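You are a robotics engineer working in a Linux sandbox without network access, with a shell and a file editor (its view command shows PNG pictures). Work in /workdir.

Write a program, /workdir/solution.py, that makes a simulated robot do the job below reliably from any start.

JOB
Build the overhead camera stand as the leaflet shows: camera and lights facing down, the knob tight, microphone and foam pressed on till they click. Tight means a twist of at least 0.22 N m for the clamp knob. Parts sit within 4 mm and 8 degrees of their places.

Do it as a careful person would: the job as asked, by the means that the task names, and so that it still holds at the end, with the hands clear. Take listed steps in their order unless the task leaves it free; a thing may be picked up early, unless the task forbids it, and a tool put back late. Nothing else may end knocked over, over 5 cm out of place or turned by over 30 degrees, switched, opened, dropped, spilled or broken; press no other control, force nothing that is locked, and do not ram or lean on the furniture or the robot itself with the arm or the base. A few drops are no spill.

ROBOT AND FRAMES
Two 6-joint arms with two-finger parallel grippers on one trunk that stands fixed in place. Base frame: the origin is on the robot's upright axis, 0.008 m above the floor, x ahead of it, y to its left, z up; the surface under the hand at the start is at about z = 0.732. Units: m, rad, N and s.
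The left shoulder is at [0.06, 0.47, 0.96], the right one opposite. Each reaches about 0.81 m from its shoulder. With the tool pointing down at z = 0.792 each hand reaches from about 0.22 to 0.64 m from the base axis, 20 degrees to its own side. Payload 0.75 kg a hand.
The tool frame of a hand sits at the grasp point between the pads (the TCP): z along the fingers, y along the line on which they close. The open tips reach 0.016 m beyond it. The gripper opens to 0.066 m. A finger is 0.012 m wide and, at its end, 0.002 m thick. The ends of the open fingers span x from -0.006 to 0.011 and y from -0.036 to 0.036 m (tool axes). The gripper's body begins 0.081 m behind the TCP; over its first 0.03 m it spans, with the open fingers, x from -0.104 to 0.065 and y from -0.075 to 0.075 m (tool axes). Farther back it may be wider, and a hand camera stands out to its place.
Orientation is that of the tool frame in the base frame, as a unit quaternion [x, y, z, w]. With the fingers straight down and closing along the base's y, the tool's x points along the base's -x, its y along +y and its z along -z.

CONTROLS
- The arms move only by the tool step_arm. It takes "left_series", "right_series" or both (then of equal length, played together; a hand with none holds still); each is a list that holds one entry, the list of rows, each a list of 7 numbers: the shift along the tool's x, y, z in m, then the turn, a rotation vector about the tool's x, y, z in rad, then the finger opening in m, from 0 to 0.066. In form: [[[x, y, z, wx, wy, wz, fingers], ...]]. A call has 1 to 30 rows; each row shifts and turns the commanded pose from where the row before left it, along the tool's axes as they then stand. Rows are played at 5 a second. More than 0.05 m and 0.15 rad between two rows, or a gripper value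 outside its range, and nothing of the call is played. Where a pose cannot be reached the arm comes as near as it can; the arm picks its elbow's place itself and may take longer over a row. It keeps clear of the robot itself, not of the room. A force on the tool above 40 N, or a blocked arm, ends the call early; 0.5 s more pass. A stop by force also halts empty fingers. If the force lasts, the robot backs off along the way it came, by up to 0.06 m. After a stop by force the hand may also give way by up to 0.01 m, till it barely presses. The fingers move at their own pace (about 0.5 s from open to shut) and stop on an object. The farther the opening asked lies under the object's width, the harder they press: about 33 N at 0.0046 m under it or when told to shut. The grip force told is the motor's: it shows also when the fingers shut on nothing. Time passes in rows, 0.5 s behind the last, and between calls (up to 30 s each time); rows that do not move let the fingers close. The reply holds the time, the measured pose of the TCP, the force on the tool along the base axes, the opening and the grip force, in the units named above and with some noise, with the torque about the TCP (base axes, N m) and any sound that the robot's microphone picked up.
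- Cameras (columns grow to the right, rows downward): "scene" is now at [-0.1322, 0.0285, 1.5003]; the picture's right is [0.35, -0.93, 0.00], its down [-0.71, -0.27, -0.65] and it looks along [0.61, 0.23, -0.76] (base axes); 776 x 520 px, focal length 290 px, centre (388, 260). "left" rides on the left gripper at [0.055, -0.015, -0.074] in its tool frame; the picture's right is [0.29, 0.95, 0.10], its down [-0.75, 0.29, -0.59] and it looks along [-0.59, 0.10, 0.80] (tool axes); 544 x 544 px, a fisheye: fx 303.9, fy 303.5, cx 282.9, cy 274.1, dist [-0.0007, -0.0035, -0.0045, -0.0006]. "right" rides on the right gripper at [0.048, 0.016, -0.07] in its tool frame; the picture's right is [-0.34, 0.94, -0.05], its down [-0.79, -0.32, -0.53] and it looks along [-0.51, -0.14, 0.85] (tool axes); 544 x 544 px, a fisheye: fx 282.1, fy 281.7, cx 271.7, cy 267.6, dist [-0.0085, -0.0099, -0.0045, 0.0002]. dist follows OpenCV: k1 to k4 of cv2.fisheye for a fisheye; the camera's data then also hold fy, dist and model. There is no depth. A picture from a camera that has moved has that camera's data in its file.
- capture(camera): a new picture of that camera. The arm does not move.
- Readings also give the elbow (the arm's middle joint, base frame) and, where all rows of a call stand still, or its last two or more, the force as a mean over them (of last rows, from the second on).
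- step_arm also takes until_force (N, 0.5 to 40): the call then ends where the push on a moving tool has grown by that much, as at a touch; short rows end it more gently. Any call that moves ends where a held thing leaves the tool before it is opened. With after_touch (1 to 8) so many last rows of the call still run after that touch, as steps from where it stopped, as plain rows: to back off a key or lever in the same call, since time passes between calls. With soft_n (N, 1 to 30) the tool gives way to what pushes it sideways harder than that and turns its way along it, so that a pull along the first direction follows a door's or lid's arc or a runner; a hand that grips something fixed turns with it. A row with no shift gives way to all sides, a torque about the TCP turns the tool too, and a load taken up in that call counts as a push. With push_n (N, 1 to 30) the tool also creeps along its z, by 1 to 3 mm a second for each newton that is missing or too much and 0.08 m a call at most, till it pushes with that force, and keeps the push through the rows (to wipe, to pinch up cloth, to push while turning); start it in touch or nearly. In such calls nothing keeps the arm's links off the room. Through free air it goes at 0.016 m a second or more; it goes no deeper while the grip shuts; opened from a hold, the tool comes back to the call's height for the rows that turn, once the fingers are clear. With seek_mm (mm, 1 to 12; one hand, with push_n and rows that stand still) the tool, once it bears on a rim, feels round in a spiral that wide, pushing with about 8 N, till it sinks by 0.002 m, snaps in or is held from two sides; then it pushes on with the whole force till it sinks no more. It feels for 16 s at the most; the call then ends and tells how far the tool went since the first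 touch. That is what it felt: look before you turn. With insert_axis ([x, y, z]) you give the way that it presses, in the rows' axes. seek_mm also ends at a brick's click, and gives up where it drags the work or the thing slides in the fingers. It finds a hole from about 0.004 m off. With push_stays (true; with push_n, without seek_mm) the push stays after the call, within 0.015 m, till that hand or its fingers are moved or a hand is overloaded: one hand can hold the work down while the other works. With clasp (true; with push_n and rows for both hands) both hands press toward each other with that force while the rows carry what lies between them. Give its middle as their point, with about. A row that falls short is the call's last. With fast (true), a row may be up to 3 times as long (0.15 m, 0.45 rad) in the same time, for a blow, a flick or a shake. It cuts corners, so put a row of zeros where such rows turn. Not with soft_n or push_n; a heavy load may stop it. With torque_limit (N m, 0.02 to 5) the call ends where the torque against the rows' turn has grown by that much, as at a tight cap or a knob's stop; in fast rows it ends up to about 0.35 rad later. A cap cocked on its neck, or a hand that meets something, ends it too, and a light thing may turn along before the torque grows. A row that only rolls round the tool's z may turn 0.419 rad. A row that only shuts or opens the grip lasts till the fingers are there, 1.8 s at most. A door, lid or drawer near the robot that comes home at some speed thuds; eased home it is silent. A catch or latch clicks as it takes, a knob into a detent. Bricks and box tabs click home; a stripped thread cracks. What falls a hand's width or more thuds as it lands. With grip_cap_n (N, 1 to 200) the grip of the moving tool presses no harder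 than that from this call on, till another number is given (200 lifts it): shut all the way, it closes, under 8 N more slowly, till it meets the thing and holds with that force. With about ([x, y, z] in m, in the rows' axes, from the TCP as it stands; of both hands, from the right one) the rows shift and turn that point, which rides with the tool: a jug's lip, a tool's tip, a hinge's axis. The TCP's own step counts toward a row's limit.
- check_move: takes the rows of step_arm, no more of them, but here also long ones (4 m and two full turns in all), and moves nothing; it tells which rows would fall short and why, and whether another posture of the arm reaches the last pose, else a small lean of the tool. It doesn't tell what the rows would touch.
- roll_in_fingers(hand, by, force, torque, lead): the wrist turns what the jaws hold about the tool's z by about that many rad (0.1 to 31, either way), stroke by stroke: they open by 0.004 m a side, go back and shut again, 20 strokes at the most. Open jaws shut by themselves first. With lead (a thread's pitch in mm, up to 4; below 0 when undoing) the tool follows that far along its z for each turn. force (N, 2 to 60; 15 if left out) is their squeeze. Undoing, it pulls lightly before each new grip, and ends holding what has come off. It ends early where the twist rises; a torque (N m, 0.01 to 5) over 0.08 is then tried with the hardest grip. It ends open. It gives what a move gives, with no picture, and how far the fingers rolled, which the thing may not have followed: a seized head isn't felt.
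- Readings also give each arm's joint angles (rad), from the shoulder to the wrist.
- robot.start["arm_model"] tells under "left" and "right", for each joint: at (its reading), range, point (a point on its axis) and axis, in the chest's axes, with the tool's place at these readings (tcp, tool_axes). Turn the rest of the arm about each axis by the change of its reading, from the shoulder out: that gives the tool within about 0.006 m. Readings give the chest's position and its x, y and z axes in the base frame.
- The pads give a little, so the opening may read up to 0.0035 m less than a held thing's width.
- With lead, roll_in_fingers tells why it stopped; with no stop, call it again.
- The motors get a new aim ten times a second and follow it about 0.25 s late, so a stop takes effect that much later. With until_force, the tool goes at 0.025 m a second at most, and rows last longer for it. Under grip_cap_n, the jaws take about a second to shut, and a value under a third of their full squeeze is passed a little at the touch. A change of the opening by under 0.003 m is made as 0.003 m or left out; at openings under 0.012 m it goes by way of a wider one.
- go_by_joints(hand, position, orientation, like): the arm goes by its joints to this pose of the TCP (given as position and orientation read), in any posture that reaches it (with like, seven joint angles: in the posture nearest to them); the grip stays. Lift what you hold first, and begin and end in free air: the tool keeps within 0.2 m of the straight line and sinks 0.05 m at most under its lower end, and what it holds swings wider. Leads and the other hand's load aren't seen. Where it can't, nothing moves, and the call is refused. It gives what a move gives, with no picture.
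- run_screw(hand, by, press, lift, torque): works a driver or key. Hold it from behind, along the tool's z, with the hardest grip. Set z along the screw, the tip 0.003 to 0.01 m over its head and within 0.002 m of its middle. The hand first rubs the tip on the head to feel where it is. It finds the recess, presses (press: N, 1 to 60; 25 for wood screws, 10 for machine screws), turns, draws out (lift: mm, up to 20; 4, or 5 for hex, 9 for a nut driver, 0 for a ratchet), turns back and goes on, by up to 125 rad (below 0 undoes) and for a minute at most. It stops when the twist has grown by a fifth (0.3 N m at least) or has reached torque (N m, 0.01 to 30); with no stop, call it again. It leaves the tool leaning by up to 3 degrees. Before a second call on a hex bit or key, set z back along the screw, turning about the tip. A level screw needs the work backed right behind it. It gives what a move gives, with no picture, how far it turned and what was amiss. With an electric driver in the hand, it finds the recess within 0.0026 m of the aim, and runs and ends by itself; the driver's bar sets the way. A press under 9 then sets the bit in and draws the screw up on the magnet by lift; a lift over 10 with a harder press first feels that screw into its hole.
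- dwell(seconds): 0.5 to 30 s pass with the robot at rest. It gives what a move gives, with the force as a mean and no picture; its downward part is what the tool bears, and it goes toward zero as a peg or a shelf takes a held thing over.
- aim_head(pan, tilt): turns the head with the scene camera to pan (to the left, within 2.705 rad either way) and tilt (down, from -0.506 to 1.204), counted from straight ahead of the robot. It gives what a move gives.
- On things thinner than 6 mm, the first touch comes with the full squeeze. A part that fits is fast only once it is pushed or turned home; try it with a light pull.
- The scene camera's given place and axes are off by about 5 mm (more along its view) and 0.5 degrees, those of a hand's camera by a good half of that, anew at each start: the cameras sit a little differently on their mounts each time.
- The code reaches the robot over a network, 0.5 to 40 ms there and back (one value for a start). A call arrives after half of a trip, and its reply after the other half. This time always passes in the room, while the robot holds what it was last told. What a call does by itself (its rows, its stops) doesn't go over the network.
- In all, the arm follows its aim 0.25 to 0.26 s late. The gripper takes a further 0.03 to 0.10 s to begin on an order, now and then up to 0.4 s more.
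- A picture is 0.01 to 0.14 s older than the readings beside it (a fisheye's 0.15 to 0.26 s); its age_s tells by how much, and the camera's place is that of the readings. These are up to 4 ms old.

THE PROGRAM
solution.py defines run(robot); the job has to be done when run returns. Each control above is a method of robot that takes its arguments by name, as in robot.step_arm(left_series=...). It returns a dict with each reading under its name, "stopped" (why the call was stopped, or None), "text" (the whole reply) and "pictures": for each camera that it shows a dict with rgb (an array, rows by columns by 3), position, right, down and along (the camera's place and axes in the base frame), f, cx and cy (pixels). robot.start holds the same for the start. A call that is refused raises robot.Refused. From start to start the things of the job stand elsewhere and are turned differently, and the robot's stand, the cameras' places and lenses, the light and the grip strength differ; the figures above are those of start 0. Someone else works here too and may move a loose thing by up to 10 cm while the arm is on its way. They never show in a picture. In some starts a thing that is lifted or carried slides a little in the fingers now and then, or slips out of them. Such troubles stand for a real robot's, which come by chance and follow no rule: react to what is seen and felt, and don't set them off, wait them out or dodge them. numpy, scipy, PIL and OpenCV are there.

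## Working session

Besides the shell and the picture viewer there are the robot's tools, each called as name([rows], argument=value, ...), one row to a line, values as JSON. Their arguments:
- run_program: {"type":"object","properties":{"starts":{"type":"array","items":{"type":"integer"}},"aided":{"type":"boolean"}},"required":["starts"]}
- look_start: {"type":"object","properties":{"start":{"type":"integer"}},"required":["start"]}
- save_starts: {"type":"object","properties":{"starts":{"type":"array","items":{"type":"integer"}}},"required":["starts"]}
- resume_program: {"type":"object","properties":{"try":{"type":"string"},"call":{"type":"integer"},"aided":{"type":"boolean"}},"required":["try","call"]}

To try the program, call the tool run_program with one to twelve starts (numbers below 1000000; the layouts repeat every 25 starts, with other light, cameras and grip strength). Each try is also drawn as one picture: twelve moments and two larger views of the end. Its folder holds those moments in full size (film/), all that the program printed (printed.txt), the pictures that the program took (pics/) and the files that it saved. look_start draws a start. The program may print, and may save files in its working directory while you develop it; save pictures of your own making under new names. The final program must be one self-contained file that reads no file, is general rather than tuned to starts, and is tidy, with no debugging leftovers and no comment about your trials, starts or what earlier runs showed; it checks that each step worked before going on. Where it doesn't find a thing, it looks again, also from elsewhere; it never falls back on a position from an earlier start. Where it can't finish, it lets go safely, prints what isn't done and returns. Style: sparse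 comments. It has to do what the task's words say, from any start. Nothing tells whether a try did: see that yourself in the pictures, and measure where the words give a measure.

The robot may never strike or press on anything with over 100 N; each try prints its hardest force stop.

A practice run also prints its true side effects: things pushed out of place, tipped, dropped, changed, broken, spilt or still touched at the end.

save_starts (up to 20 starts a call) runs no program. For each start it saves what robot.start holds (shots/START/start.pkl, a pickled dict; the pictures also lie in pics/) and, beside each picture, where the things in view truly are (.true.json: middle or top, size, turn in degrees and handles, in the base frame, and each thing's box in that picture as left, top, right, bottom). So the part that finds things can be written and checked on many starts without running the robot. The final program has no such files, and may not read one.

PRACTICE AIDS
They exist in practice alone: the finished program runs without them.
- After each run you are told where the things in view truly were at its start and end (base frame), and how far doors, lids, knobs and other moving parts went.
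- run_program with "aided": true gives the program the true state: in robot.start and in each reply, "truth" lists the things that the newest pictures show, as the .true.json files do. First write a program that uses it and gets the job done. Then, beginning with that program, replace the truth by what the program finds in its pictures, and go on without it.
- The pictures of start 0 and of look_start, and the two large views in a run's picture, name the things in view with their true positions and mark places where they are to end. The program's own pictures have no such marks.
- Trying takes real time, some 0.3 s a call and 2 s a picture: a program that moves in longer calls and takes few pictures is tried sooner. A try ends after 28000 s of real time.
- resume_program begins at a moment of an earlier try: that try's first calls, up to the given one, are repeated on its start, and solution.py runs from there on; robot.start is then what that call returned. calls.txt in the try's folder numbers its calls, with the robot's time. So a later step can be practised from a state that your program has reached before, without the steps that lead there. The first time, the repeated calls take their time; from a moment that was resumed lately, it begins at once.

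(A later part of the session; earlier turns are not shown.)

```bash
cd /workdir && cat src/a_geom.py src/b_shape.py src/c_parts.py
```

```text
"""Builds the overhead camera stand.

The parts are found by colour and located by fitting their edges in the hand cameras' pictures. One Kalman
filter holds their poses together with the arms' joint offsets, the camera mounts and the kit's size.
Each part is then picked (and regripped if need be), sighted over its seat, lowered by feel and checked.
"""
import contextlib
import functools
import heapq
import itertools

import cv2
import numpy as np
from scipy.spatial import ConvexHull
from scipy.spatial.transform import Rotation

MM = 0.001
DEG = np.pi / 180
X, Y, Z = np.eye(3)
norm = np.linalg.norm


class Trouble(Exception):
    """A step did not work."""


# ---------------------------------------------------------------- geometry

def unit(v):
    v = np.asarray(v, float)
    return v / np.maximum(norm(v, axis=-1, keepdims=True), 1e-12)


def rot(vector):
    return cv2.Rodrigues(np.asarray(vector, float))[0]


def rotvec(R):
    return Rotation.from_matrix(R).as_rotvec()


def pose(R=np.eye(3), p=np.zeros(3)):
    T = np.zeros(np.broadcast_shapes(np.shape(R)[:-2], np.shape(p)[:-1]) + (4, 4))
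    T[..., :3, :3], T[..., :3, 3], T[..., 3, 3] = R, p, 1
    return T


def turn(axis, angles):
    """Poses turned about a coordinate axis (0, 1 or 2)."""
    i, j = (axis + 1) % 3, (axis + 2) % 3
    T = np.tile(np.eye(4), np.shape(angles) + (1, 1))
    T[..., i, i] = T[..., j, j] = np.cos(angles)
    T[..., j, i] = np.sin(angles)
    T[..., i, j] = -T[..., j, i]
    return T


def spins(count):
    return turn(2, np.arange(count) * 2 * np.pi / count)


def inv(T):
    R = np.swapaxes(T[..., :3, :3], -1, -2)
    return pose(R, -(R @ T[..., :3, 3:])[..., 0])


def apply(T, points):
    shift = T[..., None, :3, 3] if np.ndim(points) > 1 else T[..., :3, 3]
    return np.asarray(points) @ np.swapaxes(T[..., :3, :3], -1, -2) + shift


def moved(T, shift):
    return pose(T[..., :3, :3], T[..., :3, 3] + shift)


def turned(T, R, pivot):
    return pose(R, pivot - R @ pivot) @ T


def step(d):
    """The pose of a shift and a rotation vector."""
    return pose(rot(d[3:]), d[:3])


def gap(A, B):
    """The step from A to B in the axes of A."""
    D = inv(A) @ B
    return np.r_[D[:3, 3], rotvec(D[:3, :3])]


def skew(v):
    return np.array([[0, -v[2], v[1]], [v[2], 0, -v[0]], [-v[1], v[0], 0]])


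def adjoint(T):
    A = np.zeros((6, 6))
    A[:3, :3] = A[3:, 3:] = T[:3, :3]
    A[:3, 3:] = skew(T[:3, 3]) @ T[:3, :3]
    return A


def swing(a, b):
    """The shortest rotation from direction a to direction b."""
    return rot(unit(np.cross(a, b) + 1e-11 * X) * angle(a, b))


def angle(a, b):
    return np.arctan2(norm(np.cross(a, b), axis=-1), np.sum(np.multiply(a, b), -1))


def heading(v):
    return np.arctan2(v[..., 1], v[..., 0])


def ramp(value, zero, one):
    return np.clip((value - zero) / (one - zero), 0, 1)


def wrap(a, period=2 * np.pi):
    return (a + period / 2) % period - period / 2


# ---------------------------------------------------------------- shapes

class Shape:
    """A part as convex solids, sampled edges and coloured spots. Built in mm, kept in m."""

    def __init__(self, scale, pitch=2.0):
        self.k, self.pitch = scale * MM, pitch
        self.edges = np.zeros((0, 14))      # point, tangent, two face normals, drawn (1) or sunk (-1), number
        self.spots = np.zeros((0, 7))       # point, normal, colour
        self.solids, self.corners, self.cones = [], [], []

    def _edge(self, points, tangents, n1, n2, line=False):
        rows = np.zeros((len(points), 14))
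        rows[:, :3], rows[:, 3:6], rows[:, 6:9], rows[:, 9:12] = points * self.k, tangents, n1, n2
        rows[:, 12:] = line, len(self.edges)
        self.edges = np.vstack([self.edges, rows])

    def segment(self, a, b, n1=Z, n2=Z, line=False):
        a, b = np.array(a, float), np.array(b, float)
        length = norm(b - a)
        n = int(np.ceil(2 * (length / self.pitch) ** 0.7))
        end = min(0.3, 1.5 / length)
        self._edge(a + np.linspace(end, 1 - end, n)[:, None] * (b - a), unit(b - a), n1, n2, line)

    def circle(self, x, y, r, z, face=1, wall=0):
        n = int(np.ceil(4 * (np.pi * r / self.pitch) ** 0.7)) + 4
        a = np.arange(n) * 2 * np.pi / n
        out = np.c_[np.cos(a), np.sin(a), 0 * a]
        self._edge([x, y, z] + r * out, np.cross(Z, out), face * Z, wall * out if wall else face * Z)

    def outline(self, x0, x1, y0, y1, z, face=1, sunk=False):
        ring = [(x0, y0, z), (x1, y0, z), (x1, y1, z), (x0, y1, z)]
        for a, b in zip(ring, np.roll(ring, -1, 0)):
            self.segment(a, b, face * Z, face * Z, -sunk)

    def solid(self, corners):
        corners = np.array(corners, float) * self.k
        self.corners.append(corners)
        self.solids.append(np.unique(ConvexHull(corners).equations.round(7), axis=0))

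    def prism(self, ring, z0, z1, foot=True):
        ring = np.c_[ring, np.zeros(len(ring))]
        after = np.roll(ring, -1, 0)
        walls = unit(np.cross(after - ring, Z))
        for a, b, wall, before in zip(ring, after, walls, np.roll(walls, 1, 0)):
            self.segment(a + z1 * Z, b + z1 * Z, Z, wall)
            if foot:
                self.segment(a + z0 * Z, b + z0 * Z, -Z, wall)
            self.segment(a + z0 * Z, a + z1 * Z, before, wall)
        self.solid(np.vstack([ring + z0 * Z, ring + z1 * Z]))

    def box(self, x0, x1, y0, y1, z0, z1, foot=True):
        (x0, x1), (y0, y1) = sorted((x0, x1)), sorted((y0, y1))
        self.prism([(x0, y0), (x1, y0), (x1, y1), (x0, y1)], z0, z1, foot)

    def tray(self, x, y, half_x, half_y, z0, z1, wall=2.8):
        for k in (-1, 1):
            self.box(x + k * half_x, x + k * (half_x - wall), y - half_y, y + half_y, z0, z1, foot=False)
            for j in (-1, 1):
                self.box(x + k * (half_x - wall), x + k * 0.46 * half_x, y + j * half_y, y + j * (half_y - wall),
                         z0, z1, foot=False)

    def round(self, r, z0, z1, x=0, y=0, top=None, rims=(-1, 1)):
        top = top or r
        for face in rims:
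            self.circle(x, y, *((top, z1) if face > 0 else (r, z0)), face, 1)
        self.cones.append(np.array([x, y, r, top, z0, z1]) * self.k)
        self.solid([(x + s * np.cos(a), y + s * np.sin(a), z)
                    for a in np.arange(12) * np.pi / 6 for s, z in ((r, z0), (top, z1))])

    def paint(self, colour, points, normals=Z):
        rows = np.zeros((len(points), 7))
        rows[:, :3], rows[:, 3:6], rows[:, 6] = np.array(points) * self.k, normals, COLOURS.index(colour)
        self.spots = np.vstack([self.spots, rows])

    def paint_ring(self, colour, r, z, face=1, x=0, y=0, n=10):
        a = (np.arange(n) + 0.5) * 2 * np.pi / n
        out = np.c_[np.cos(a), np.sin(a), 0 * a]
        self.paint(colour, [x, y, z] + r * out, face * Z if face else out)

    def finish(self, prune=True):
        """Drops the edges that lie inside the part or on a joint between its solids."""
        e, keep = self.edges, np.ones(len(self.edges), bool)
        n1, n2 = e[:, 6:9], e[:, 9:12]
        for probe in (0.6 * n1 - 0.2 * n2, 0.6 * n2 - 0.2 * n1):
            keep &= depth_in(self.solids, e[:, :3] + probe * MM) < 0
        self.edges = e[keep | (e[:, 12] < 0) | (not prune)]
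        self.points = np.vstack(self.corners)
        self.middle = (self.points.min(0) + self.points.max(0)) / 2
        self.radius = norm(self.points - self.middle, axis=1).max()
        return self

    def seen_from(self, eye):
        """The edge samples that show from a point given in the part's frame."""
        e = self.edges
        ray = unit(eye - e[:, :3])
        f1, f2 = (ray * e[:, 6:9]).sum(1), (ray * e[:, 9:12]).sum(1)
        rows = [e[np.maximum(f1, f2) > 0.12]]
        for i, (x, y, r0, r1, z0, z1) in enumerate(self.cones):
            d = norm(eye[:2] - [x, y])
            r = r0 + (r1 - r0) * (eye[2] - z0) / (z1 - z0)
            if d < 1.15 * abs(r) or d < 0.3 * abs(eye[2] - z0):
                continue
            u = np.linspace(0.15, 0.85, max(2, int((z1 - z0) / self.k / self.pitch)))[:, None]
            for side in (-1, 1):
                out = rot(Z * (heading(eye - [x, y, 0]) + side * np.arccos(r / d)))[:, 0]
                a, b = [x, y, z0] + r0 * out, [x, y, z1] + r1 * out
                rest = np.r_[unit(b - a), out, out, 0, -2 * i - 1 - (side > 0)]
                rows.append(np.c_[a + u * (b - a), np.tile(rest, (len(u), 1))])
        e = np.vstack(rows)
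        lifted = e[:, :3] + 1.5 * MM * e[:, 6:9] * (e[:, 12:13] < 0)
        return e[~hidden(self.solids, eye, lifted, -0.25 * MM)]


def stack(solids):
    return np.vstack(solids), np.cumsum([0] + [len(s) for s in solids[:-1]])


def placed(solids, T):
    back = inv(T)
    return [s @ back for s in solids]


def depth_in(solids, points):
    """How deep each point lies in the nearest solid; negative outside."""
    planes, starts = stack(solids)
    return -np.maximum.reduceat(points @ planes[:, :3].T + planes[:, 3], starts, 1).min(1)


def hidden(solids, eye, points, margin):
    if not solids or not len(points):
        return np.zeros(len(points), bool)
    planes, starts = stack(solids)
    slope = ((points - eye) @ planes[:, :3].T).astype(np.float32) + 1e-12
    t = (margin - planes[:, :3] @ eye - planes[:, 3]).astype(np.float32) / slope
    enter = np.maximum.reduceat(np.where(slope < 0, t, 0), starts, 1)
    leave = np.minimum.reduceat(np.where(slope > 0, t, 1), starts, 1)
    return (np.maximum(enter, 0) < np.minimum(leave, 1)).any(1)


# ---------------------------------------------------------------- the kit
# Sizes in mm. Each part's z is up as built, its y points to the stand's rear and its origin is at its foot.

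COLOURS = ("dark", "pale", "red", "orange", "yellow", "green", "blue")


def draw_board(m):
    m.box(-400, 400, -160, 160, -8, 0, foot=False)
    ribs = [(x, y, 20, 3) for x in (-350, -190) for y in (36, 82)] + [(x, 108, 4, 12) for x in (-330, -210)]
    for x, y, a, b in ribs + [(180, 63, 18, 3), (180, -110, 30, 3), (279, -103, 6, 15), (325, -103, 2, 15)]:
        m.box(x - a, x + a, y - b, y + b, 0.7, 8)
    m.round(8, 0, 7, -235, -30, rims=())


def draw_leaflet(m):
    face = unit([0, -270, 130])
    corners = [(-213, 0, 0), (213, 0, 0), (213, 130, 270), (-213, 130, 270)]
    for a, b in zip(corners, np.roll(corners, -1, 0)):
        m.segment(a, b, face, face)
    m.solid(corners + [(-213, 196, 0), (213, 196, 0)])
    m.paint("pale", [(x, 130 * u, 270 * u) for x in (-195, -100, 0, 100, 195) for u in (0.06, 0.3, 0.6, 0.85)], face)


def draw_base(m):
    m.box(-99.7, 99.7, -151.7, 27.7, 2.8, 12)
    m.box(-18.6, 18.6, -18.6, 18.6, 12, 67.3)
    m.outline(-10.1, 10.1, -10.1, 10.1, 66.1, sunk=True)
    for x in range(-80, 81, 20):
        m.segment((x, -144, 12), (x, -20, 12), line=True)
    for y in range(-132, -31, 20):
        m.segment((-92, y, 12), (92, y, 12), line=True)
    m.tray(62, 0, 28.5, 19.5, 12, 17.6)
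    m.paint("dark", [(x, y, 12) for x in (-90, -50, 50, 90) for y in (-142, -82, -42, 23)])


def draw_post(m):
    m.box(-10, 10, -10, 10, 0, 150.3)
    m.box(-6, 6, -6, 6, 150.3, 207, foot=False)
    m.round(3.75, 207, 222.7, rims=(1,))
    for side in spins(4)[:, :3, 0]:
        m.paint("pale", [(10 if z < 150 else 6) * side + z * Z for z in range(8, 205, 16)], side)


def draw_hub(m, height, colour):
    m.box(-13.95, 13.95, -13.95, 13.95, 0.3, height - 0.3)
    for z, face in ((0.3, -1), (height - 0.3, 1)):
        m.outline(-6.15, 6.15, -6.15, 6.15, z, face)
        m.paint_ring(colour, 11, z, face, n=8)
    for side in spins(4)[:, :3, 0]:
        m.paint(colour, [14 * side + k * np.cross(side, Z) + height / 2 * Z for k in (-8, 8)], side)


def draw_yoke(m):
    draw_hub(m, 22, "red")
    m.box(-92, 92, -28, -13.95, 0.3, 7.4)
    for k in (-1, 1):
        m.box(68 * k, 92 * k, -53, -28, 0.3, 7.4)
        m.box(58 * k, 102 * k, -97, -53, 0.3, 7.4)
        for z, face in ((0.3, -1), (7.4, 1)):
            m.circle(80 * k, -75, 15.45, z, face)
            m.paint("red", [(x * k, y, z) for x, y in ((25, -21), (55, -21), (80, -21), (80, -45), (64, -91),
                                                      (96, -91), (64, -59), (96, -59))], face * Z)


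def draw_boom(m):
    draw_hub(m, 22, "blue")
    m.box(-12, 12, 13.95, 69.7, 0.3, 7.6)
    m.box(-12, 12, -76.2, -13.95, 0.3, 7.6)
    m.box(-32.8, 32.8, -123.8, -76.2, 0.3, 7)
    m.round(3.6, 7.6, 31.3, y=56, rims=(1,))
    m.round(3.2, 7.6, 17, y=-48, rims=(1,))
    m.tray(0, -100, 32.8, 23.8, 7, 13.6)
    for z, face in ((0.3, -1), (7.6, 1)):
        m.circle(12.2, -100, 12.45, min(z, 7), face)
        m.paint("blue", [(x, y, z) for x in (-8, 8) for y in (64, 30, -30, -65)]
                + [(-22, -88, z), (-22, -112, z), (-8, -100, z), (24, -116, z), (24, -84, z)], face * Z)


def draw_spacer(m):
    draw_hub(m, 14, "dark")


def draw_ring(m, radius, height, bore, colour):
    m.round(radius, 0, height)
    m.paint_ring(colour, radius, height / 2, 0)
    for z, face in ((0, -1), (height, 1)):
        m.circle(0, 0, bore, z, face)
        m.paint_ring(colour, 0.7 * radius, z, face)


def draw_washer(m):
    draw_ring(m, 12, 3, 4.3, "pale")


def draw_weight(m):
    draw_ring(m, 19, 18, 4.5, "yellow")


def draw_knob(m):
    m.prism(17 * spins(6)[:, :2, 0], 8, 20)
    m.round(9, 0, 8, rims=(-1,))
    m.circle(0, 0, 4.15, 20)
    m.paint_ring("dark", 10, 20)
    m.paint_ring("dark", 12, 8, -1)
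    m.paint_ring("dark", 14.8, 14, 0, n=6)


def draw_puck(m):
    m.round(20, 9.6, 27.3)
    m.round(14.8, 0.3, 9.6, rims=(-1,))
    m.circle(0, 0, 5.1, 28)
    m.paint_ring("dark", 13, 27.3)
    m.paint_ring("dark", 20, 18, 0)
    m.paint_ring("yellow", 2, 28, n=4)
    m.paint_ring("pale", 14.8, 4, 0)
    m.paint_ring("pale", 8, 0.3, -1)


def draw_battery(m):
    m.box(-25, 25, -16, 16, 0.5, 17.6)
    m.outline(-10.3, 10.3, -4.75, 4.75, 17.8)
    for colour, z, face in (("pale", 17.8, 1), ("green", 0.5, -1)):
        m.paint(colour, [(x, y, z) for x in np.linspace(-7, 7, 6) for y in (-2, 0, 2)], face * Z)
    for k in (-1, 1):
        m.paint("green", [(x, y, 9 + 8.6 * k) for x in (-18, 0, 18) for y in (-11, 11)], k * Z)
        m.paint("green", [(x, 16 * k, 9) for x in (-18, 0, 18)], k * Y)
        m.paint("green", [(25 * k, y, 9) for y in (-9, 9)], k * X)


def draw_camera(m):
    m.box(-28.7, 28.7, -19.9, 19.9, 8.2, 30.5)
    m.round(11.7, 0, 8.2, x=12.2, rims=(-1,))
    m.outline(-25.4, 15.6, -16.2, 16.2, 31)
    m.circle(22, 9.1, 3.1, 31)
    m.paint("dark", [(x, y, 31) for x in (-21, -5, 10) for y in (-10, 10)])
    m.paint("pale", [(22, y, 30.5) for y in (-14, -8, -2)])
    m.paint_ring("red", 0.5, 31, x=22, y=9.1, n=2)
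    for k in (-1, 1):
        m.paint("pale", [(x, 20 * k, 20) for x in (-18, 0, 18)], k * Y)
        m.paint("pale", [(29 * k, y, 20) for y in (-10, 10)], k * X)
        m.paint("pale", [(x, 10 * k, 8.2) for x in (-22, -10)], -Z)


def draw_microphone(m):
    m.round(9, 0, 26)
    m.round(5.9, 26, 37, rims=(-1,))
    m.round(5.9, 37, 39, top=4, rims=(1,))
    m.circle(0, 0, 3.6, 0, -1)
    for colour, radius, z in (("pale", 9, 6), ("pale", 9, 19), ("dark", 5.9, 30), ("dark", 5.9, 35)):
        m.paint_ring(colour, radius, z, 0)
    m.paint_ring("dark", 2, 39, n=3)


def draw_foam(m):
    m.round(12, 0, 19)
    m.round(12, 19, 25, top=8.9, rims=(1,))
    m.circle(0, 0, 6.2, 0, -1)
    for radius, z, face in ((12, 5, 0), (12, 15, 0), (5, 25, 1), (9, 0, -1)):
        m.paint_ring("orange", radius, z, face)


def finger_shape(opening):
    m = Shape(1, 1.5)
    for k in (-1, 1):
        a, b, c, d, e, f, g, h, *root = (np.array([x, k * (y + opening / MM / 2), z]) for x, y, z in (
            (-1.5, -0.1, 16), (8.6, -0.1, 16), (-17.6, 4.3, -30), (17.2, 4.8, -30), (8.6, 1.45, 16), (17.2, 22.7, -30),
            (-1.5, 1.45, 16), (-17.6, 22.7, -30), (-24, 2, -54), (-24, 24, -54), (22, 2, -42), (22, 25, -42),
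            (30, 0, -53), (30, 24, -53), (24, 0, -80), (24, 24, -80)))
        flank = unit(np.cross(Y, b - d))
        m.segment(a, c, -k * Y, -X)
        m.segment(b, d, -k * Y, flank)
        m.segment(e, f, flank, k * unit(np.cross(e - f, X)))
        m.segment(a, b, -k * Y, Z)
        m.solid([a, b, c, d, e, f, g, h])
        m.solid([c, d, f, h] + root[:4])
        m.solid(root)
    return m.finish(prune=False)


class Kind:
    """What a part looks like, where it goes and how it may be held.

    seat: the part that carries it and its place there; rise: how far above that it first meets its seat,
    of which lead is a loose fit; drop: how far above its seat it has to be let go; clicks: it is a push fit;
    sides: turns about z that leave it the same (0: round); flips: it fits either way up;
    floors: how many of its solids are too flat to hide anything;
    grips: middle, closing axis and width of each pinch, with how far the fingertips reach past the middle.
    """

    def __init__(self, draw, colours, seat=None, rise=0, sides=1, grips=(), flips=False, pitch=1.5,
                 lead=0, drop=0, clicks=False, floors=0):
        self.draw, self.seat, self.sides, self.grips, self.pitch = draw, seat, sides, grips, pitch
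        self.heights, self.clicks, self.floors = np.array([rise, rise - lead, drop]) * MM, clicks, floors
        self.colours = [COLOURS.index(colour) for colour in colours.split()]
        self.keyed = sides in (1, 2, 4)
        self.twins = spins(sides or 24)
        if flips:
            self.twins = np.concatenate([self.twins, self.twins @ turn(0, np.pi)])


HUB_GRIPS = [((0, -1, 12), X, 28, 7), ((0, 0, 16), Y, 28, 4), ((0, 0, 17), X, 28, 2)]
PUCK_GRIPS = [((0, 0, 19), Y, 40, 4), ((0, 0, 22), Y, 40, 2)]
KIT = {
    "board": Kind(draw_board, "", pitch=5, floors=12),
    "leaflet": Kind(draw_leaflet, "pale", pitch=7),
    "base": Kind(draw_base, "dark", pitch=3, floors=1),
    "post": Kind(draw_post, "pale", ("base", 0, 0, 12), 55.5, 4,
                 [((0, 0, z), Y, 20, b) for z, b in ((100, 6), (125, 6), (78, 5), (110, 2), (140, 2), (50, 2), (25, 2))],
                 pitch=2.5),
    "yoke": Kind(draw_yoke, "red", ("post", 0, 0, 150), 73, 1,
                 HUB_GRIPS + [((x, -21, 4), Y, 14, 2) for x in (-40, 40)], pitch=3, lead=16),
    "spacer": Kind(draw_spacer, "dark", ("post", 0, 0, 172), 51, 4, [((0, 0, 7), Y, 28, 2), ((0, 0, 11), Y, 28, 1)],
                   flips=True, lead=16),
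    "boom": Kind(draw_boom, "blue", ("post", 0, 0, 186), 37, 1,
                 HUB_GRIPS + [((0, y, 4), X, 24, 2) for y in (-30, -62)], pitch=2.5, lead=16),
    "washer": Kind(draw_washer, "pale", ("post", 0, 0, 208), 15, 0, [((0, 0, 1.5), Y, 24, b) for b in (2.5, 0.9)],
                   flips=True, drop=4),
    "knob": Kind(draw_knob, "dark", ("post", 0, 0, 211), 12, 6,
                 [((0, 0, z), axis, 33.5, b) for z, b in ((14, 5), (16, 2)) for axis in (Y, X)]),
    "battery": Kind(draw_battery, "green", ("base", 62, 0, 12), 6, 2,
                    [((0, 0, 11), Y, 32, 2), ((0, 0, 12), X, 50, 2)] + [((x, 0, 13), Y, 32, 2) for x in (-16, 16)]
                    + [((0, y, 13), X, 50, 2) for y in (-10, 10)]),
    "first light": Kind(draw_puck, "dark", ("yoke", 80, -75, -2.2), 9.5, 0, PUCK_GRIPS),
    "second light": Kind(draw_puck, "dark", ("yoke", -80, -75, -2.2), 9.5, 0, PUCK_GRIPS),
    "weight": Kind(draw_weight, "yellow", ("boom", 0, 56, 8), 24, 0, [((0, 0, 9), Y, 38, 3), ((0, 0, 13), Y, 38, 2)],
                   flips=True),
    "camera": Kind(draw_camera, "pale dark", ("boom", 0, -100, -0.5), 8, 1,
                   [((0, 0, 22), Y, 40, 4), ((0, 0, 23), X, 58, 4)] + [((x, 0, 24), Y, 40, 3) for x in (-15, 15)]),
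    "microphone": Kind(draw_microphone, "pale dark", ("boom", 0, -48, 8), 10, 0,
                       [((0, 0, z), Y, 18, b) for z, b in ((16, 4), (20, 2), (8, 2))], clicks=True),
    "foam": Kind(draw_foam, "orange", ("microphone", 0, 0, 26), 13, 0, [((0, 0, 12), Y, 24, 5), ((0, 0, 15), Y, 24, 2)],
                 clicks=True),
}
```

```bash
cd /workdir && cat src/d_view.py src/e_arm.py
```

```text
# ---------------------------------------------------------------- pictures

def camera_pose(picture):
    axes = np.stack([picture["right"], picture["down"], picture["along"]], 1)
    return pose(Rotation.from_matrix(axes).as_matrix(), picture["position"])


class Match:
    """A shape's pose in a camera's frame, with the share of its edges and colours that were found there."""

    def __init__(self, M, score=0.0, count=0, information=None):
        self.M, self.score, self.count, self.information, self.surprise = M, score, count, information, 0.0


class Head:
    name, q = "scene", None

    def __init__(self):
        self.mount, self.white = None, np.ones(3)

    def eye(self, _):
        return self.mount


class View:
    def __init__(self, picture, camera):
        self.camera, self.q, self.lens = camera, camera.q, picture.get("dist")
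        self.focal = np.array([picture["f"], picture.get("fy", picture["f"])])
        self.centre = np.array([picture["cx"], picture["cy"]])
        self.image = cv2.GaussianBlur(picture["rgb"].astype(np.float32), (0, 0), 0.7)
        self.size = np.array(self.image.shape[1::-1])
        self.fingers = [] if self.q is None else placed(finger_shape(camera.width).solids, inv(camera.mount))
        self.blockers = self.fingers
        self.grains = {}

    @property
    def pose(self):
        return self.camera.eye(self.q)

    def balance(self, uv):
        """Takes the camera's colour cast from places that are mostly grey."""
        pixels = self.sample(uv[None])[0].clip(1)
        self.camera.white = np.median(pixels / pixels.mean(1, keepdims=True), 0)

    def tints(self):
        """How well each pixel shows each of the colours, from 0 to 1."""
        rgb = self.image / self.camera.white.astype(np.float32)
        red, green, blue = np.moveaxis(np.log(rgb + 7), 2, 0)
        warm, gold, hue, light = red - green, green - blue, red - blue, np.log(rgb.mean(2) + 1)
        light += 1.2 * hue - np.median(np.r_[4.8, light[(hue > 0.3) & (hue < 0.8) & (light > 4)]])
        grey = ramp(np.minimum(warm, gold), -0.25, -0.12)
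        return np.dstack([grey * ramp(hue, 0.8, 0.55) * ramp(light, 0.2, -0.1),
                          grey * ramp(hue, 0.38, 0.24) * ramp(light, -0.1, 0.12),
                          ramp(warm, 0.75, 1.05), ramp(warm, 0.36, 0.52) * ramp(warm, 1.3, 1.05) * ramp(gold, 0.1, 0.25),
                          ramp(gold, 0.58, 0.8) * ramp(abs(warm - 0.22), 0.4, 0.27),
                          ramp(warm, -0.05, -0.22) * ramp(gold, 0, 0.2), ramp(gold, -0.12, -0.28)])

    def project(self, P):
        if self.lens is None:
            return P[..., :2] / np.maximum(P[..., 2:], 1e-3) * self.focal + self.centre
        r = np.hypot(P[..., 0], P[..., 1])
        t = np.arctan2(r, P[..., 2])
        bent = t * np.polyval([*self.lens[::-1], 1], t * t)
        return P[..., :2] * (bent / np.maximum(r, 1e-9))[..., None] * self.focal + self.centre

    def inside(self, uv):
        within = (uv > 4).all(-1) & (uv < self.size - 5).all(-1)
        return within if self.lens is None else within & (norm((uv - self.centre) / self.focal, axis=-1) < 0.95)

    def sample(self, uv, image=None, mode=cv2.INTER_CUBIC):
        uv = uv.astype(np.float32)
        return cv2.remap(self.image if image is None else image, uv[..., 0], uv[..., 1], mode,
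                         borderMode=cv2.BORDER_REPLICATE)

    def shows(self, P):
        return self.inside(self.project(P)) & (P[:, 2] > 0.01) & ~hidden(self.blockers, np.zeros(3), P, 0.7 * MM)

    def edges(self, shape, M):
        """The visible edge samples, their places in the picture and their normals there."""
        e = shape.seen_from(inv(M)[:3, 3])
        e = e[self.shows(apply(M, e[:, :3]))]
        uv = self.project(apply(M, e[:, :3]))
        return e, uv, unit(self.project(apply(M, e[:, :3] + 1e-4 * e[:, 3:6])) - uv)[:, ::-1] * [1, -1]

    def crossings(self, e, uv, normal, reach):
        """The three clearest edges across each sample: their offsets in pixels and their weights."""
        offsets = np.arange(-reach - 3, reach + 4)
        along = normal[:, None, ::-1] * [-1, 1]
        profile = sum(self.sample(uv[:, None] + offsets[:, None] * normal[:, None] + k * along)
                      for k in (-1.5, 0, 1.5)) / 3
        light = np.maximum(profile.mean(2), 0)
        ridge = 1.3 * np.maximum(2 * light[:, 2:-2] - light[:, :-4] - light[:, 4:], 0)
        change = np.where(e[:, 12:13] > 0, ridge, norm(profile[:, 3:-1] - profile[:, 1:-3], axis=2))
        a, b, c = change[:, :-2], change[:, 1:-1], change[:, 2:]
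        place = offsets[3:-3] + np.clip((a - c) / np.minimum(2 * (a - 2 * b + c), -1e-6), -0.5, 0.5)
        contrast = (b / (5 + 0.06 * light[:, 3:-3])) ** 2
        weight = ((b > a) & (b >= c)) * contrast / (1 + contrast) * np.sqrt(b / (b.max(1, keepdims=True) + 1e-6))
        best = np.argsort(-weight, 1)[:, :3]
        return np.take_along_axis(place, best, 1), np.take_along_axis(weight, best, 1)

    def slopes(self, M, points, normal):
        P = apply(M, points)
        uv = self.project(P)
        g = np.stack([((self.project(P + 1e-5 * axis) - uv) * normal).sum(1) for axis in M[:3, :3].T], 1) / 1e-5
        return uv, np.c_[g, np.cross(points, g)]

    def fit(self, shape, M, expected, doubt, reaches):
        """Pulls the shape's edges onto the picture's, against a prior pose with covariance doubt."""
        prior = np.linalg.inv(doubt)
        for reach in reaches:
            e, start, normal = self.edges(shape, M)
            if len(e) < 6:
                return Match(M)
            offsets, weights = self.crossings(e, start, normal, reach)
            for spread in reach * np.array([0.6, 0.45, 0.3, 0.3]):
                uv, J = self.slopes(M, e[:, :3], normal)
                misses = offsets - ((uv - start) * normal).sum(1)[:, None]
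                trust = weights * np.exp(-0.5 * (misses / spread) ** 2)
                pick = np.arange(len(e)), trust.argmax(1)
                W = trust[pick] / (1.5 * spread) ** 2
                H = J.T @ (J * W[:, None])
                M = M @ step(np.linalg.solve(H + prior, J.T @ (W * misses[pick]) + prior @ gap(M, expected)))
        score = trust[pick].mean() * min(1, 0.4 + 0.8 * self.agreement(shape, M)[0])
        return Match(M, score, len(e), H * 60 / (60 + len(e)))

    def spots(self, shape, M):
        """The visible colour spots: their places in the picture, their colours and their weights."""
        s, eye = shape.spots, inv(M)[:3, 3]
        facing = (unit(eye - s[:, :3]) * s[:, 3:6]).sum(1)
        seen = (facing > 0.25) & self.shows(apply(M, s[:, :3])) & ~hidden(shape.solids, eye, s[:, :3] + MM * s[:, 3:6], 0)
        return self.project(apply(M, s[seen, :3])), s[seen, 6].astype(int), facing[seen]

    def agreement(self, shape, M, shifts=np.zeros((1, 2))):
        uv, colours, weights = self.spots(shape, M)
        u, v = np.clip(uv + shifts[:, None] + 0.5, 0, self.size - 1).astype(int).T
        glare = self.image[v, u, 1] > 240
        return (weights @ np.maximum(self.tints[v, u, colours[:, None]], 0.6 * glare) + 0.4) / (weights.sum() + 0.5)

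    def directions(self, blur):
        """The picture's edges as doubled-angle vectors."""
        if blur not in self.grains:
            image = cv2.GaussianBlur(self.image, (0, 0), 0.6 * blur)
            scale = (24 + 0.32 * image.mean(2, keepdims=True)) / blur ** 0.5
            gx, gy = cv2.Sobel(image, -1, 1, 0) / scale, cv2.Sobel(image, -1, 0, 1) / scale
            xx, yy, xy = (gx * gx).sum(2), (gy * gy).sum(2), (gx * gy).sum(2)
            grain = np.dstack([xx - yy, 2 * xy]) / (1 + xx + yy)[..., None]
            self.grains[blur] = cv2.GaussianBlur(grain, (0, 0), 1.2 * blur)
        return self.grains[blur]

    def sweep(self, shape, poses):
        """How well the edges of a wooden shape agree with the picture's in each of the poses."""
        M, scores = inv(self.pose) @ poses, []
        e = shape.seen_from(inv(M[len(M) // 2])[:3, 3])
        e = e[norm(apply(M[len(M) // 2], e[:, :3]), axis=1) < 0.45]
        covered = cv2.dilate(cv2.erode(self.tints.max(2), np.ones((5, 5))), np.ones((17, 17)))
        grain = self.directions(2) * (1 - covered.astype(np.float32))[..., None]
        for some in np.array_split(M, 12):
            uv, ahead = (self.project(apply(some, e[:, :3] + k * e[:, 3:6])) for k in (0, MM))
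            u, v = np.moveaxis(unit(ahead - uv), 2, 0)
            found = self.sample(uv, grain, cv2.INTER_NEAREST) * self.inside(uv)[..., None] if len(e) else uv
            scores.extend((found[..., 0] * (v * v - u * u) - 2 * found[..., 1] * u * v).sum(1))
        return np.array(scores)

    def slide(self, shape, M, reach, blur=1):
        """Shifts the shape across the picture to where its edges and colours agree best."""
        e, uv, n = (a[::max(1, len(a) // 150)] for a in self.edges(shape, M))
        if len(e) < 6:
            return Match(M)
        marks = 2 * blur * np.arange(-(reach // (2 * blur)), reach // (2 * blur) + 1)
        shifts = np.stack(np.meshgrid(marks, marks), -1).reshape(-1, 2)
        found = self.sample(uv + shifts[:, None], self.directions(blur), cv2.INTER_NEAREST)
        scores = found.reshape(len(shifts), -1) @ np.c_[n[:, 0] ** 2 - n[:, 1] ** 2, 2 * n[:, 0] * n[:, 1]].ravel()
        scores = scores / (len(e) + 8) * (0.3 + 0.7 * self.agreement(shape, M, shifts))
        middle = apply(M, e[:, :3].mean(0))
        J = (self.project(middle + 1e-5 * np.eye(3)) - self.project(middle)).T / 1e-5
        return Match(moved(M, np.linalg.pinv(J) @ shifts[scores.argmax()]), scores.max(), len(e))


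# ---------------------------------------------------------------- arms

AXES = (2, 1, 1, 2, 1, 2)
LINKS = np.array([(0, 0, 0), (0, 0, 0), (0.05955, 0, 0.3), (0, 0, 0.3), (0, 0, 0), (0, 0, 0), (0, 0, 0.1998)])
LOWEST = np.array([-3.04, -1.8, 0.42, -3.04, -1.8, -3.04])
HIGHEST = np.array([3.04, 1.2, 3.0, 3.04, 2.17, 3.04])
DOWN = pose(np.diag([-1.0, 1, -1]))
WIDEST = 0.066
PINCH = np.array([3.5, 0, 12]) * MM
JERKINESS = np.array([1.0, 1.3, 2.2, 0.9, 1.3, 1.2]) * 1e-3
STIFFNESS = np.array([100, 300, 230, 30, 50, 30])
PLAY = np.array([(0, 6), (0, 0), (9, 7.5), (0, 2.7), (3, 2.3), (0, 4)]) * 1e-3     # each joint's sag and dead band
PLAY_PER_REACH = np.outer(np.arange(6) == 1, [0.045, 0.027])


def chain(root, q):
    """The frames of the six joints and of the tool."""
    frames = [root]
    for j, axis in enumerate(AXES):
        frames.append(frames[-1] @ moved(turn(axis, q[..., j]), LINKS[j]))
    return frames[1:] + [frames[-1] @ pose(p=LINKS[6])]


def solve_chain(T):
    """Joint angles for tool poses given from the shoulder: [..., wrist bent down or up, joint]."""
    upper, fore, kink = norm(LINKS[2]), norm(LINKS[3]), np.arctan2(LINKS[2, 0], LINKS[2, 2])
    wrist = apply(T, -LINKS[6])
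    cosine = ((wrist ** 2).sum(-1) - upper ** 2 - fore ** 2) / (2 * upper * fore)
    bend = np.arccos(np.clip(cosine, -1, 1))
    q0, q2 = heading(wrist), bend + kink
    q1 = (np.arctan2(norm(wrist[..., :2], axis=-1), wrist[..., 2]) - kink
          - np.arctan2(fore * np.sin(bend), upper + fore * np.cos(bend)))
    M = turn(1, -q1 - q2) @ turn(2, -q0) @ T
    q = np.stack([q0, q1, q2, heading(M[..., 2]), np.arccos(np.clip(M[..., 2, 2], -1, 1)),
                  np.arctan2(M[..., 2, 1], -M[..., 2, 0])], -1)
    return np.stack([q, wrap(q * [1, 1, 1, 1, -1, 1] + [0, 0, 0, np.pi, 0, np.pi])], -2)


def strain(q):
    """How awkward a posture is; infinite where the arm can't work in it."""
    room = np.minimum(q - LOWEST, HIGHEST - q).min(-1)
    cost = (np.maximum(0.9 - q[..., 2], 0) / 0.3) ** 2 + (np.maximum(0.55 - abs(q[..., 4]), 0) / 0.2) ** 2
    cost = cost + (np.maximum(0.2 - room, 0) / 0.12) ** 2 + (q[..., 3] / 2.2) ** 4
    return np.where((room > 0.04) & (abs(q[..., 4]) > 0.18), cost, np.inf)


class Arm:
    def __init__(self, robot, name, side):
        self.robot, self.name, self.side = robot, name, side
        self.shoulder = pose(p=[0.06, 0.47 * side, 0.96])
        self.home = np.array([-0.1 * side, -0.45, 1.85, 0, 1.5, 0])
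        self.sounds = ""
        self.read(robot.start)
        self.command, self.opening = self.q.copy(), WIDEST
        self.rated_mount = inv(self.rated(self.q)) @ camera_pose(robot.start["pictures"][name])
        self.offsets = np.zeros(6)
        self.root, self.slack, self.mount = self.shoulder.copy(), np.eye(4), self.rated_mount.copy()
        self.own_play, self.play_doubt = PLAY.copy(), np.tile(np.diag([3e-3, 1.5e-3]) ** 2, (6, 1, 1))
        self.held, self.grasp, self.intent, self.white = None, None, [], np.ones(3)

    def read(self, reply):
        q = np.array(reply[self.name + "_joint angles"])[[0, 1, 3, 4, 5, 6]]
        self.q = q * [-self.side, 1, 1, -self.side, 1, -self.side]
        self.width, self.force = reply[self.name + "_width"], np.array(reply[self.name + "_wrist_force"])
        self.torque, self.reply = np.array(reply[self.name + "_ft_torque"]), reply
        self.sounds += str(reply.get("heard", ""))

    def play(self, q):
        return (self.own_play + PLAY_PER_REACH * norm(chain(np.eye(4), q)[3][:2, 3])).T

    def rated(self, q):
        return chain(self.shoulder, q)[-1]

    def frames(self, q):
        frames = chain(self.root, q + self.offsets)
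        return frames[:-1] + [frames[-1] @ self.slack]

    @property
    def pose(self):
        return self.frames(self.q)[-1]

    @property
    def pinch(self):
        return apply(self.pose, PINCH)

    def eye(self, q):
        return self.frames(q)[-1] @ self.mount

    def postures(self, T):
        return solve_chain(inv(self.root) @ T @ inv(self.slack)) - self.offsets

    def joints(self, T, near):
        both = self.postures(T)
        both = near + wrap(both - near)
        return both[abs(both - near).sum(1).argmin()]

    def twists(self, point):
        """How each joint shifts a point of the hand and turns it, in the base's axes."""
        return np.array([np.r_[np.cross(F[:3, a], point - F[:3, 3]), F[:3, a]]
                         for F, a in zip(self.frames(self.q), AXES)]).T

    def line(self, q, T, pitch=0.01):
        """The joint angles along the straight way from posture q to pose T."""
        start = self.frames(q)[-1]
        d = gap(start, T)
        count = int(np.ceil(max(norm(d[:3]) / pitch, norm(d[3:]) / min(0.1, 8 * pitch), 1e-3)))
        path = [q]
        for k in range(count):
            path.append(self.joints(start @ step(d * (k + 1) / count), path[-1]))

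    def send(self, commands, opening=None, **options):
        self.opening = self.opening if opening is None else float(np.clip(opening, 0, WIDEST))
        poses = self.rated(np.vstack([self.command, commands]))
        rows = [gap(A, B).tolist() + [self.opening] for A, B in zip(poses, poses[1:])]
        for first in range(0, len(rows), 30):
            try:
                self.read(self.robot.step_arm(**{self.name + "_series": [rows[first:first + 30]]}, **options))
            except self.robot.Refused as refusal:
                raise Trouble(f"the {self.name} arm's move was refused: {refusal}") from refusal
            self.command = commands[:first + 30][-1].copy()
            if self.reply["stopped"] or "out of reach" in self.reply["text"]:
                reason = self.reply["stopped"] or "out of reach"
                self.resync()
                raise Trouble(f"the {self.name} arm stopped: {reason}")

    def resync(self):
        """Gives the arm a known aim that holds it where it is without straining."""
        self.command = self.q - self.play(self.q)[0]
        T = self.rated(self.command)
        like = np.insert(self.command * [-self.side, 1, 1, -self.side, 1, -self.side], 2, 0)
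        try:
            self.read(self.robot.go_by_joints(hand=self.name, position=T[:3, 3].tolist(), like=like.tolist(),
                                              orientation=Rotation.from_matrix(T[:3, :3]).as_quat().tolist()))
        except self.robot.Refused:
            self.play_doubt[:, 0, 0] += 0.01 ** 2

    def set_fingers(self, opening, force=200):
        self.send(np.array([self.command] * 2), opening, grip_cap_n=force)

    def travel(self, stops, speed=1.0):
        """Moves briskly through joint postures."""
        sag, band = self.play(stops[-1])
        stops = np.vstack([self.command, np.array(stops) - sag])
        stops[1:] += np.clip(np.diff(stops, axis=0), -band, band)
        fine = np.vstack([np.linspace(a, b, 40, endpoint=False) for a, b in zip(stops, stops[1:])] + [stops[-1]])
        T = self.rated(fine)
        D = inv(T[:-1]) @ T[1:]
        effort = np.max([norm(D[:, :3, 3], axis=1) / 0.045, norm(rotvec(D[:, :3, :3]), axis=1) / 0.14,
                         abs(np.diff(fine, axis=0)).max(1) / 0.2], 0)
        to_corner = abs(np.cumsum(effort)[:, None] - np.cumsum(effort)[39::40]).min(1)
        along = np.r_[0, np.cumsum(effort * (1 + 2 * np.exp(-to_corner / 0.6)) / speed + 1e-9)]
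        count = int(along[-1] + 3)
        pace = np.minimum(1, np.minimum(np.arange(count) / 2 + 0.5, np.arange(count)[::-1] / 3 + 1 / 6))
        marks = np.cumsum(pace) / pace.sum() * along[-1]
        self.play_doubt[:, 0, 0] = np.maximum(self.play_doubt[:, 0, 0], 2.5e-3 ** 2)
        self.own_play += 0.2 * (PLAY - self.own_play)
        self.send(np.array([np.interp(marks, along, joint) for joint in fine.T]).T)
        self.resync()

    def follow(self, path, free=True, **options):
        """Plays a slow joint path, leading each joint by its friction. In free air the friction is learned."""
        if (path[1:] < LOWEST - 0.01).any() or (path[1:] > HIGHEST + 0.01).any():
            raise Trouble(f"the {self.name} arm can't reach there")
        before, ways = self.q, []
        for k in range(len(path) - 1):
            ahead = path[k + 1:] - path[k]
            first = ahead[(abs(ahead) > 7e-4).argmax(0), range(6)]
            ways.append(np.where(abs(first) > 7e-4, np.sign(first), ways[-1] if ways else 0))
        ways = np.array([0.8 * ways[0]] + ways)
        sag, band = self.play(path[-1])
        self.send(path - sag + ways * band, **options)
        for j in np.flatnonzero(ways[-1] * free):
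            way, stuck = ways[-1, j], abs(self.q[j] - before[j]) < 7e-4
            P, h = self.play_doubt[j], np.array([1, -way])
            P[0, 0] += (1.2e-3 if stuck else 0.7e-3) ** 2
            gain = P @ h / (h @ P @ h + JERKINESS[j] ** 2)
            self.own_play[j] += gain * np.clip(self.q[j] - path[-1, j] - stuck * way * 5e-4, -0.012, 0.012)
            P -= np.outer(gain, h @ P)

    def glide(self, T, speed=0.05, free=True):
        path = self.line(self.q, T, speed / 5)
        self.follow(np.vstack([path[:-1], 0.25 * path[-2] + 0.75 * path[-1], path[-1]]), free)

    def relax(self):
        self.follow(np.array([self.q, self.q]), free=False)

    def push(self, point, force):
        """Loads the soft joints so that a point of the hand presses with about this force and no other."""
        sag, band = self.play(self.q)
        lead = self.twists(point)[:3].T @ force / STIFFNESS
        self.send(np.linspace(self.command, self.q - sag + lead + np.clip(3 * lead, -band, band), 4)[1:])

    def error(self, T, point):
        """The shift of a point of the hand and the turn that would bring the tool to T, in the base's axes."""
        now = self.pose
        return np.r_[apply(T, point) - apply(now, point), rotvec(T[:3, :3] @ now[:3, :3].T)]

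    def settle(self, T, point, across, up, twist, tries=8):
        """Nudges the fewest and finest joints that bring a point of the hand within the tolerances."""
        weight = 1 / np.array([across, across, up, twist, twist, twist])
        for _ in range(tries):
            error = self.error(T, point) * weight
            if max(norm(error[:2]), abs(error[2]), norm(error[3:])) < 1:
                return True
            J = self.twists(apply(self.pose, point)) * weight[:, None]
            choices = []
            for used in list(itertools.product((0, 1), repeat=6))[1:]:
                A = J * used
                dq = np.linalg.solve(A.T @ A + np.eye(6) / 0.05 ** 2, A.T @ error)
                dq = np.sign(dq) * np.maximum(abs(dq), 1e-3) * used
                choices.append((((error - J @ dq) ** 2).sum() + ((A * JERKINESS) ** 2).sum(), dq))
            dq = min(choices, key=lambda choice: choice[0])[1]
            self.follow(np.linspace(self.q, self.q + dq, 2 + int(abs(dq).max() / 0.015)))
        return False
```

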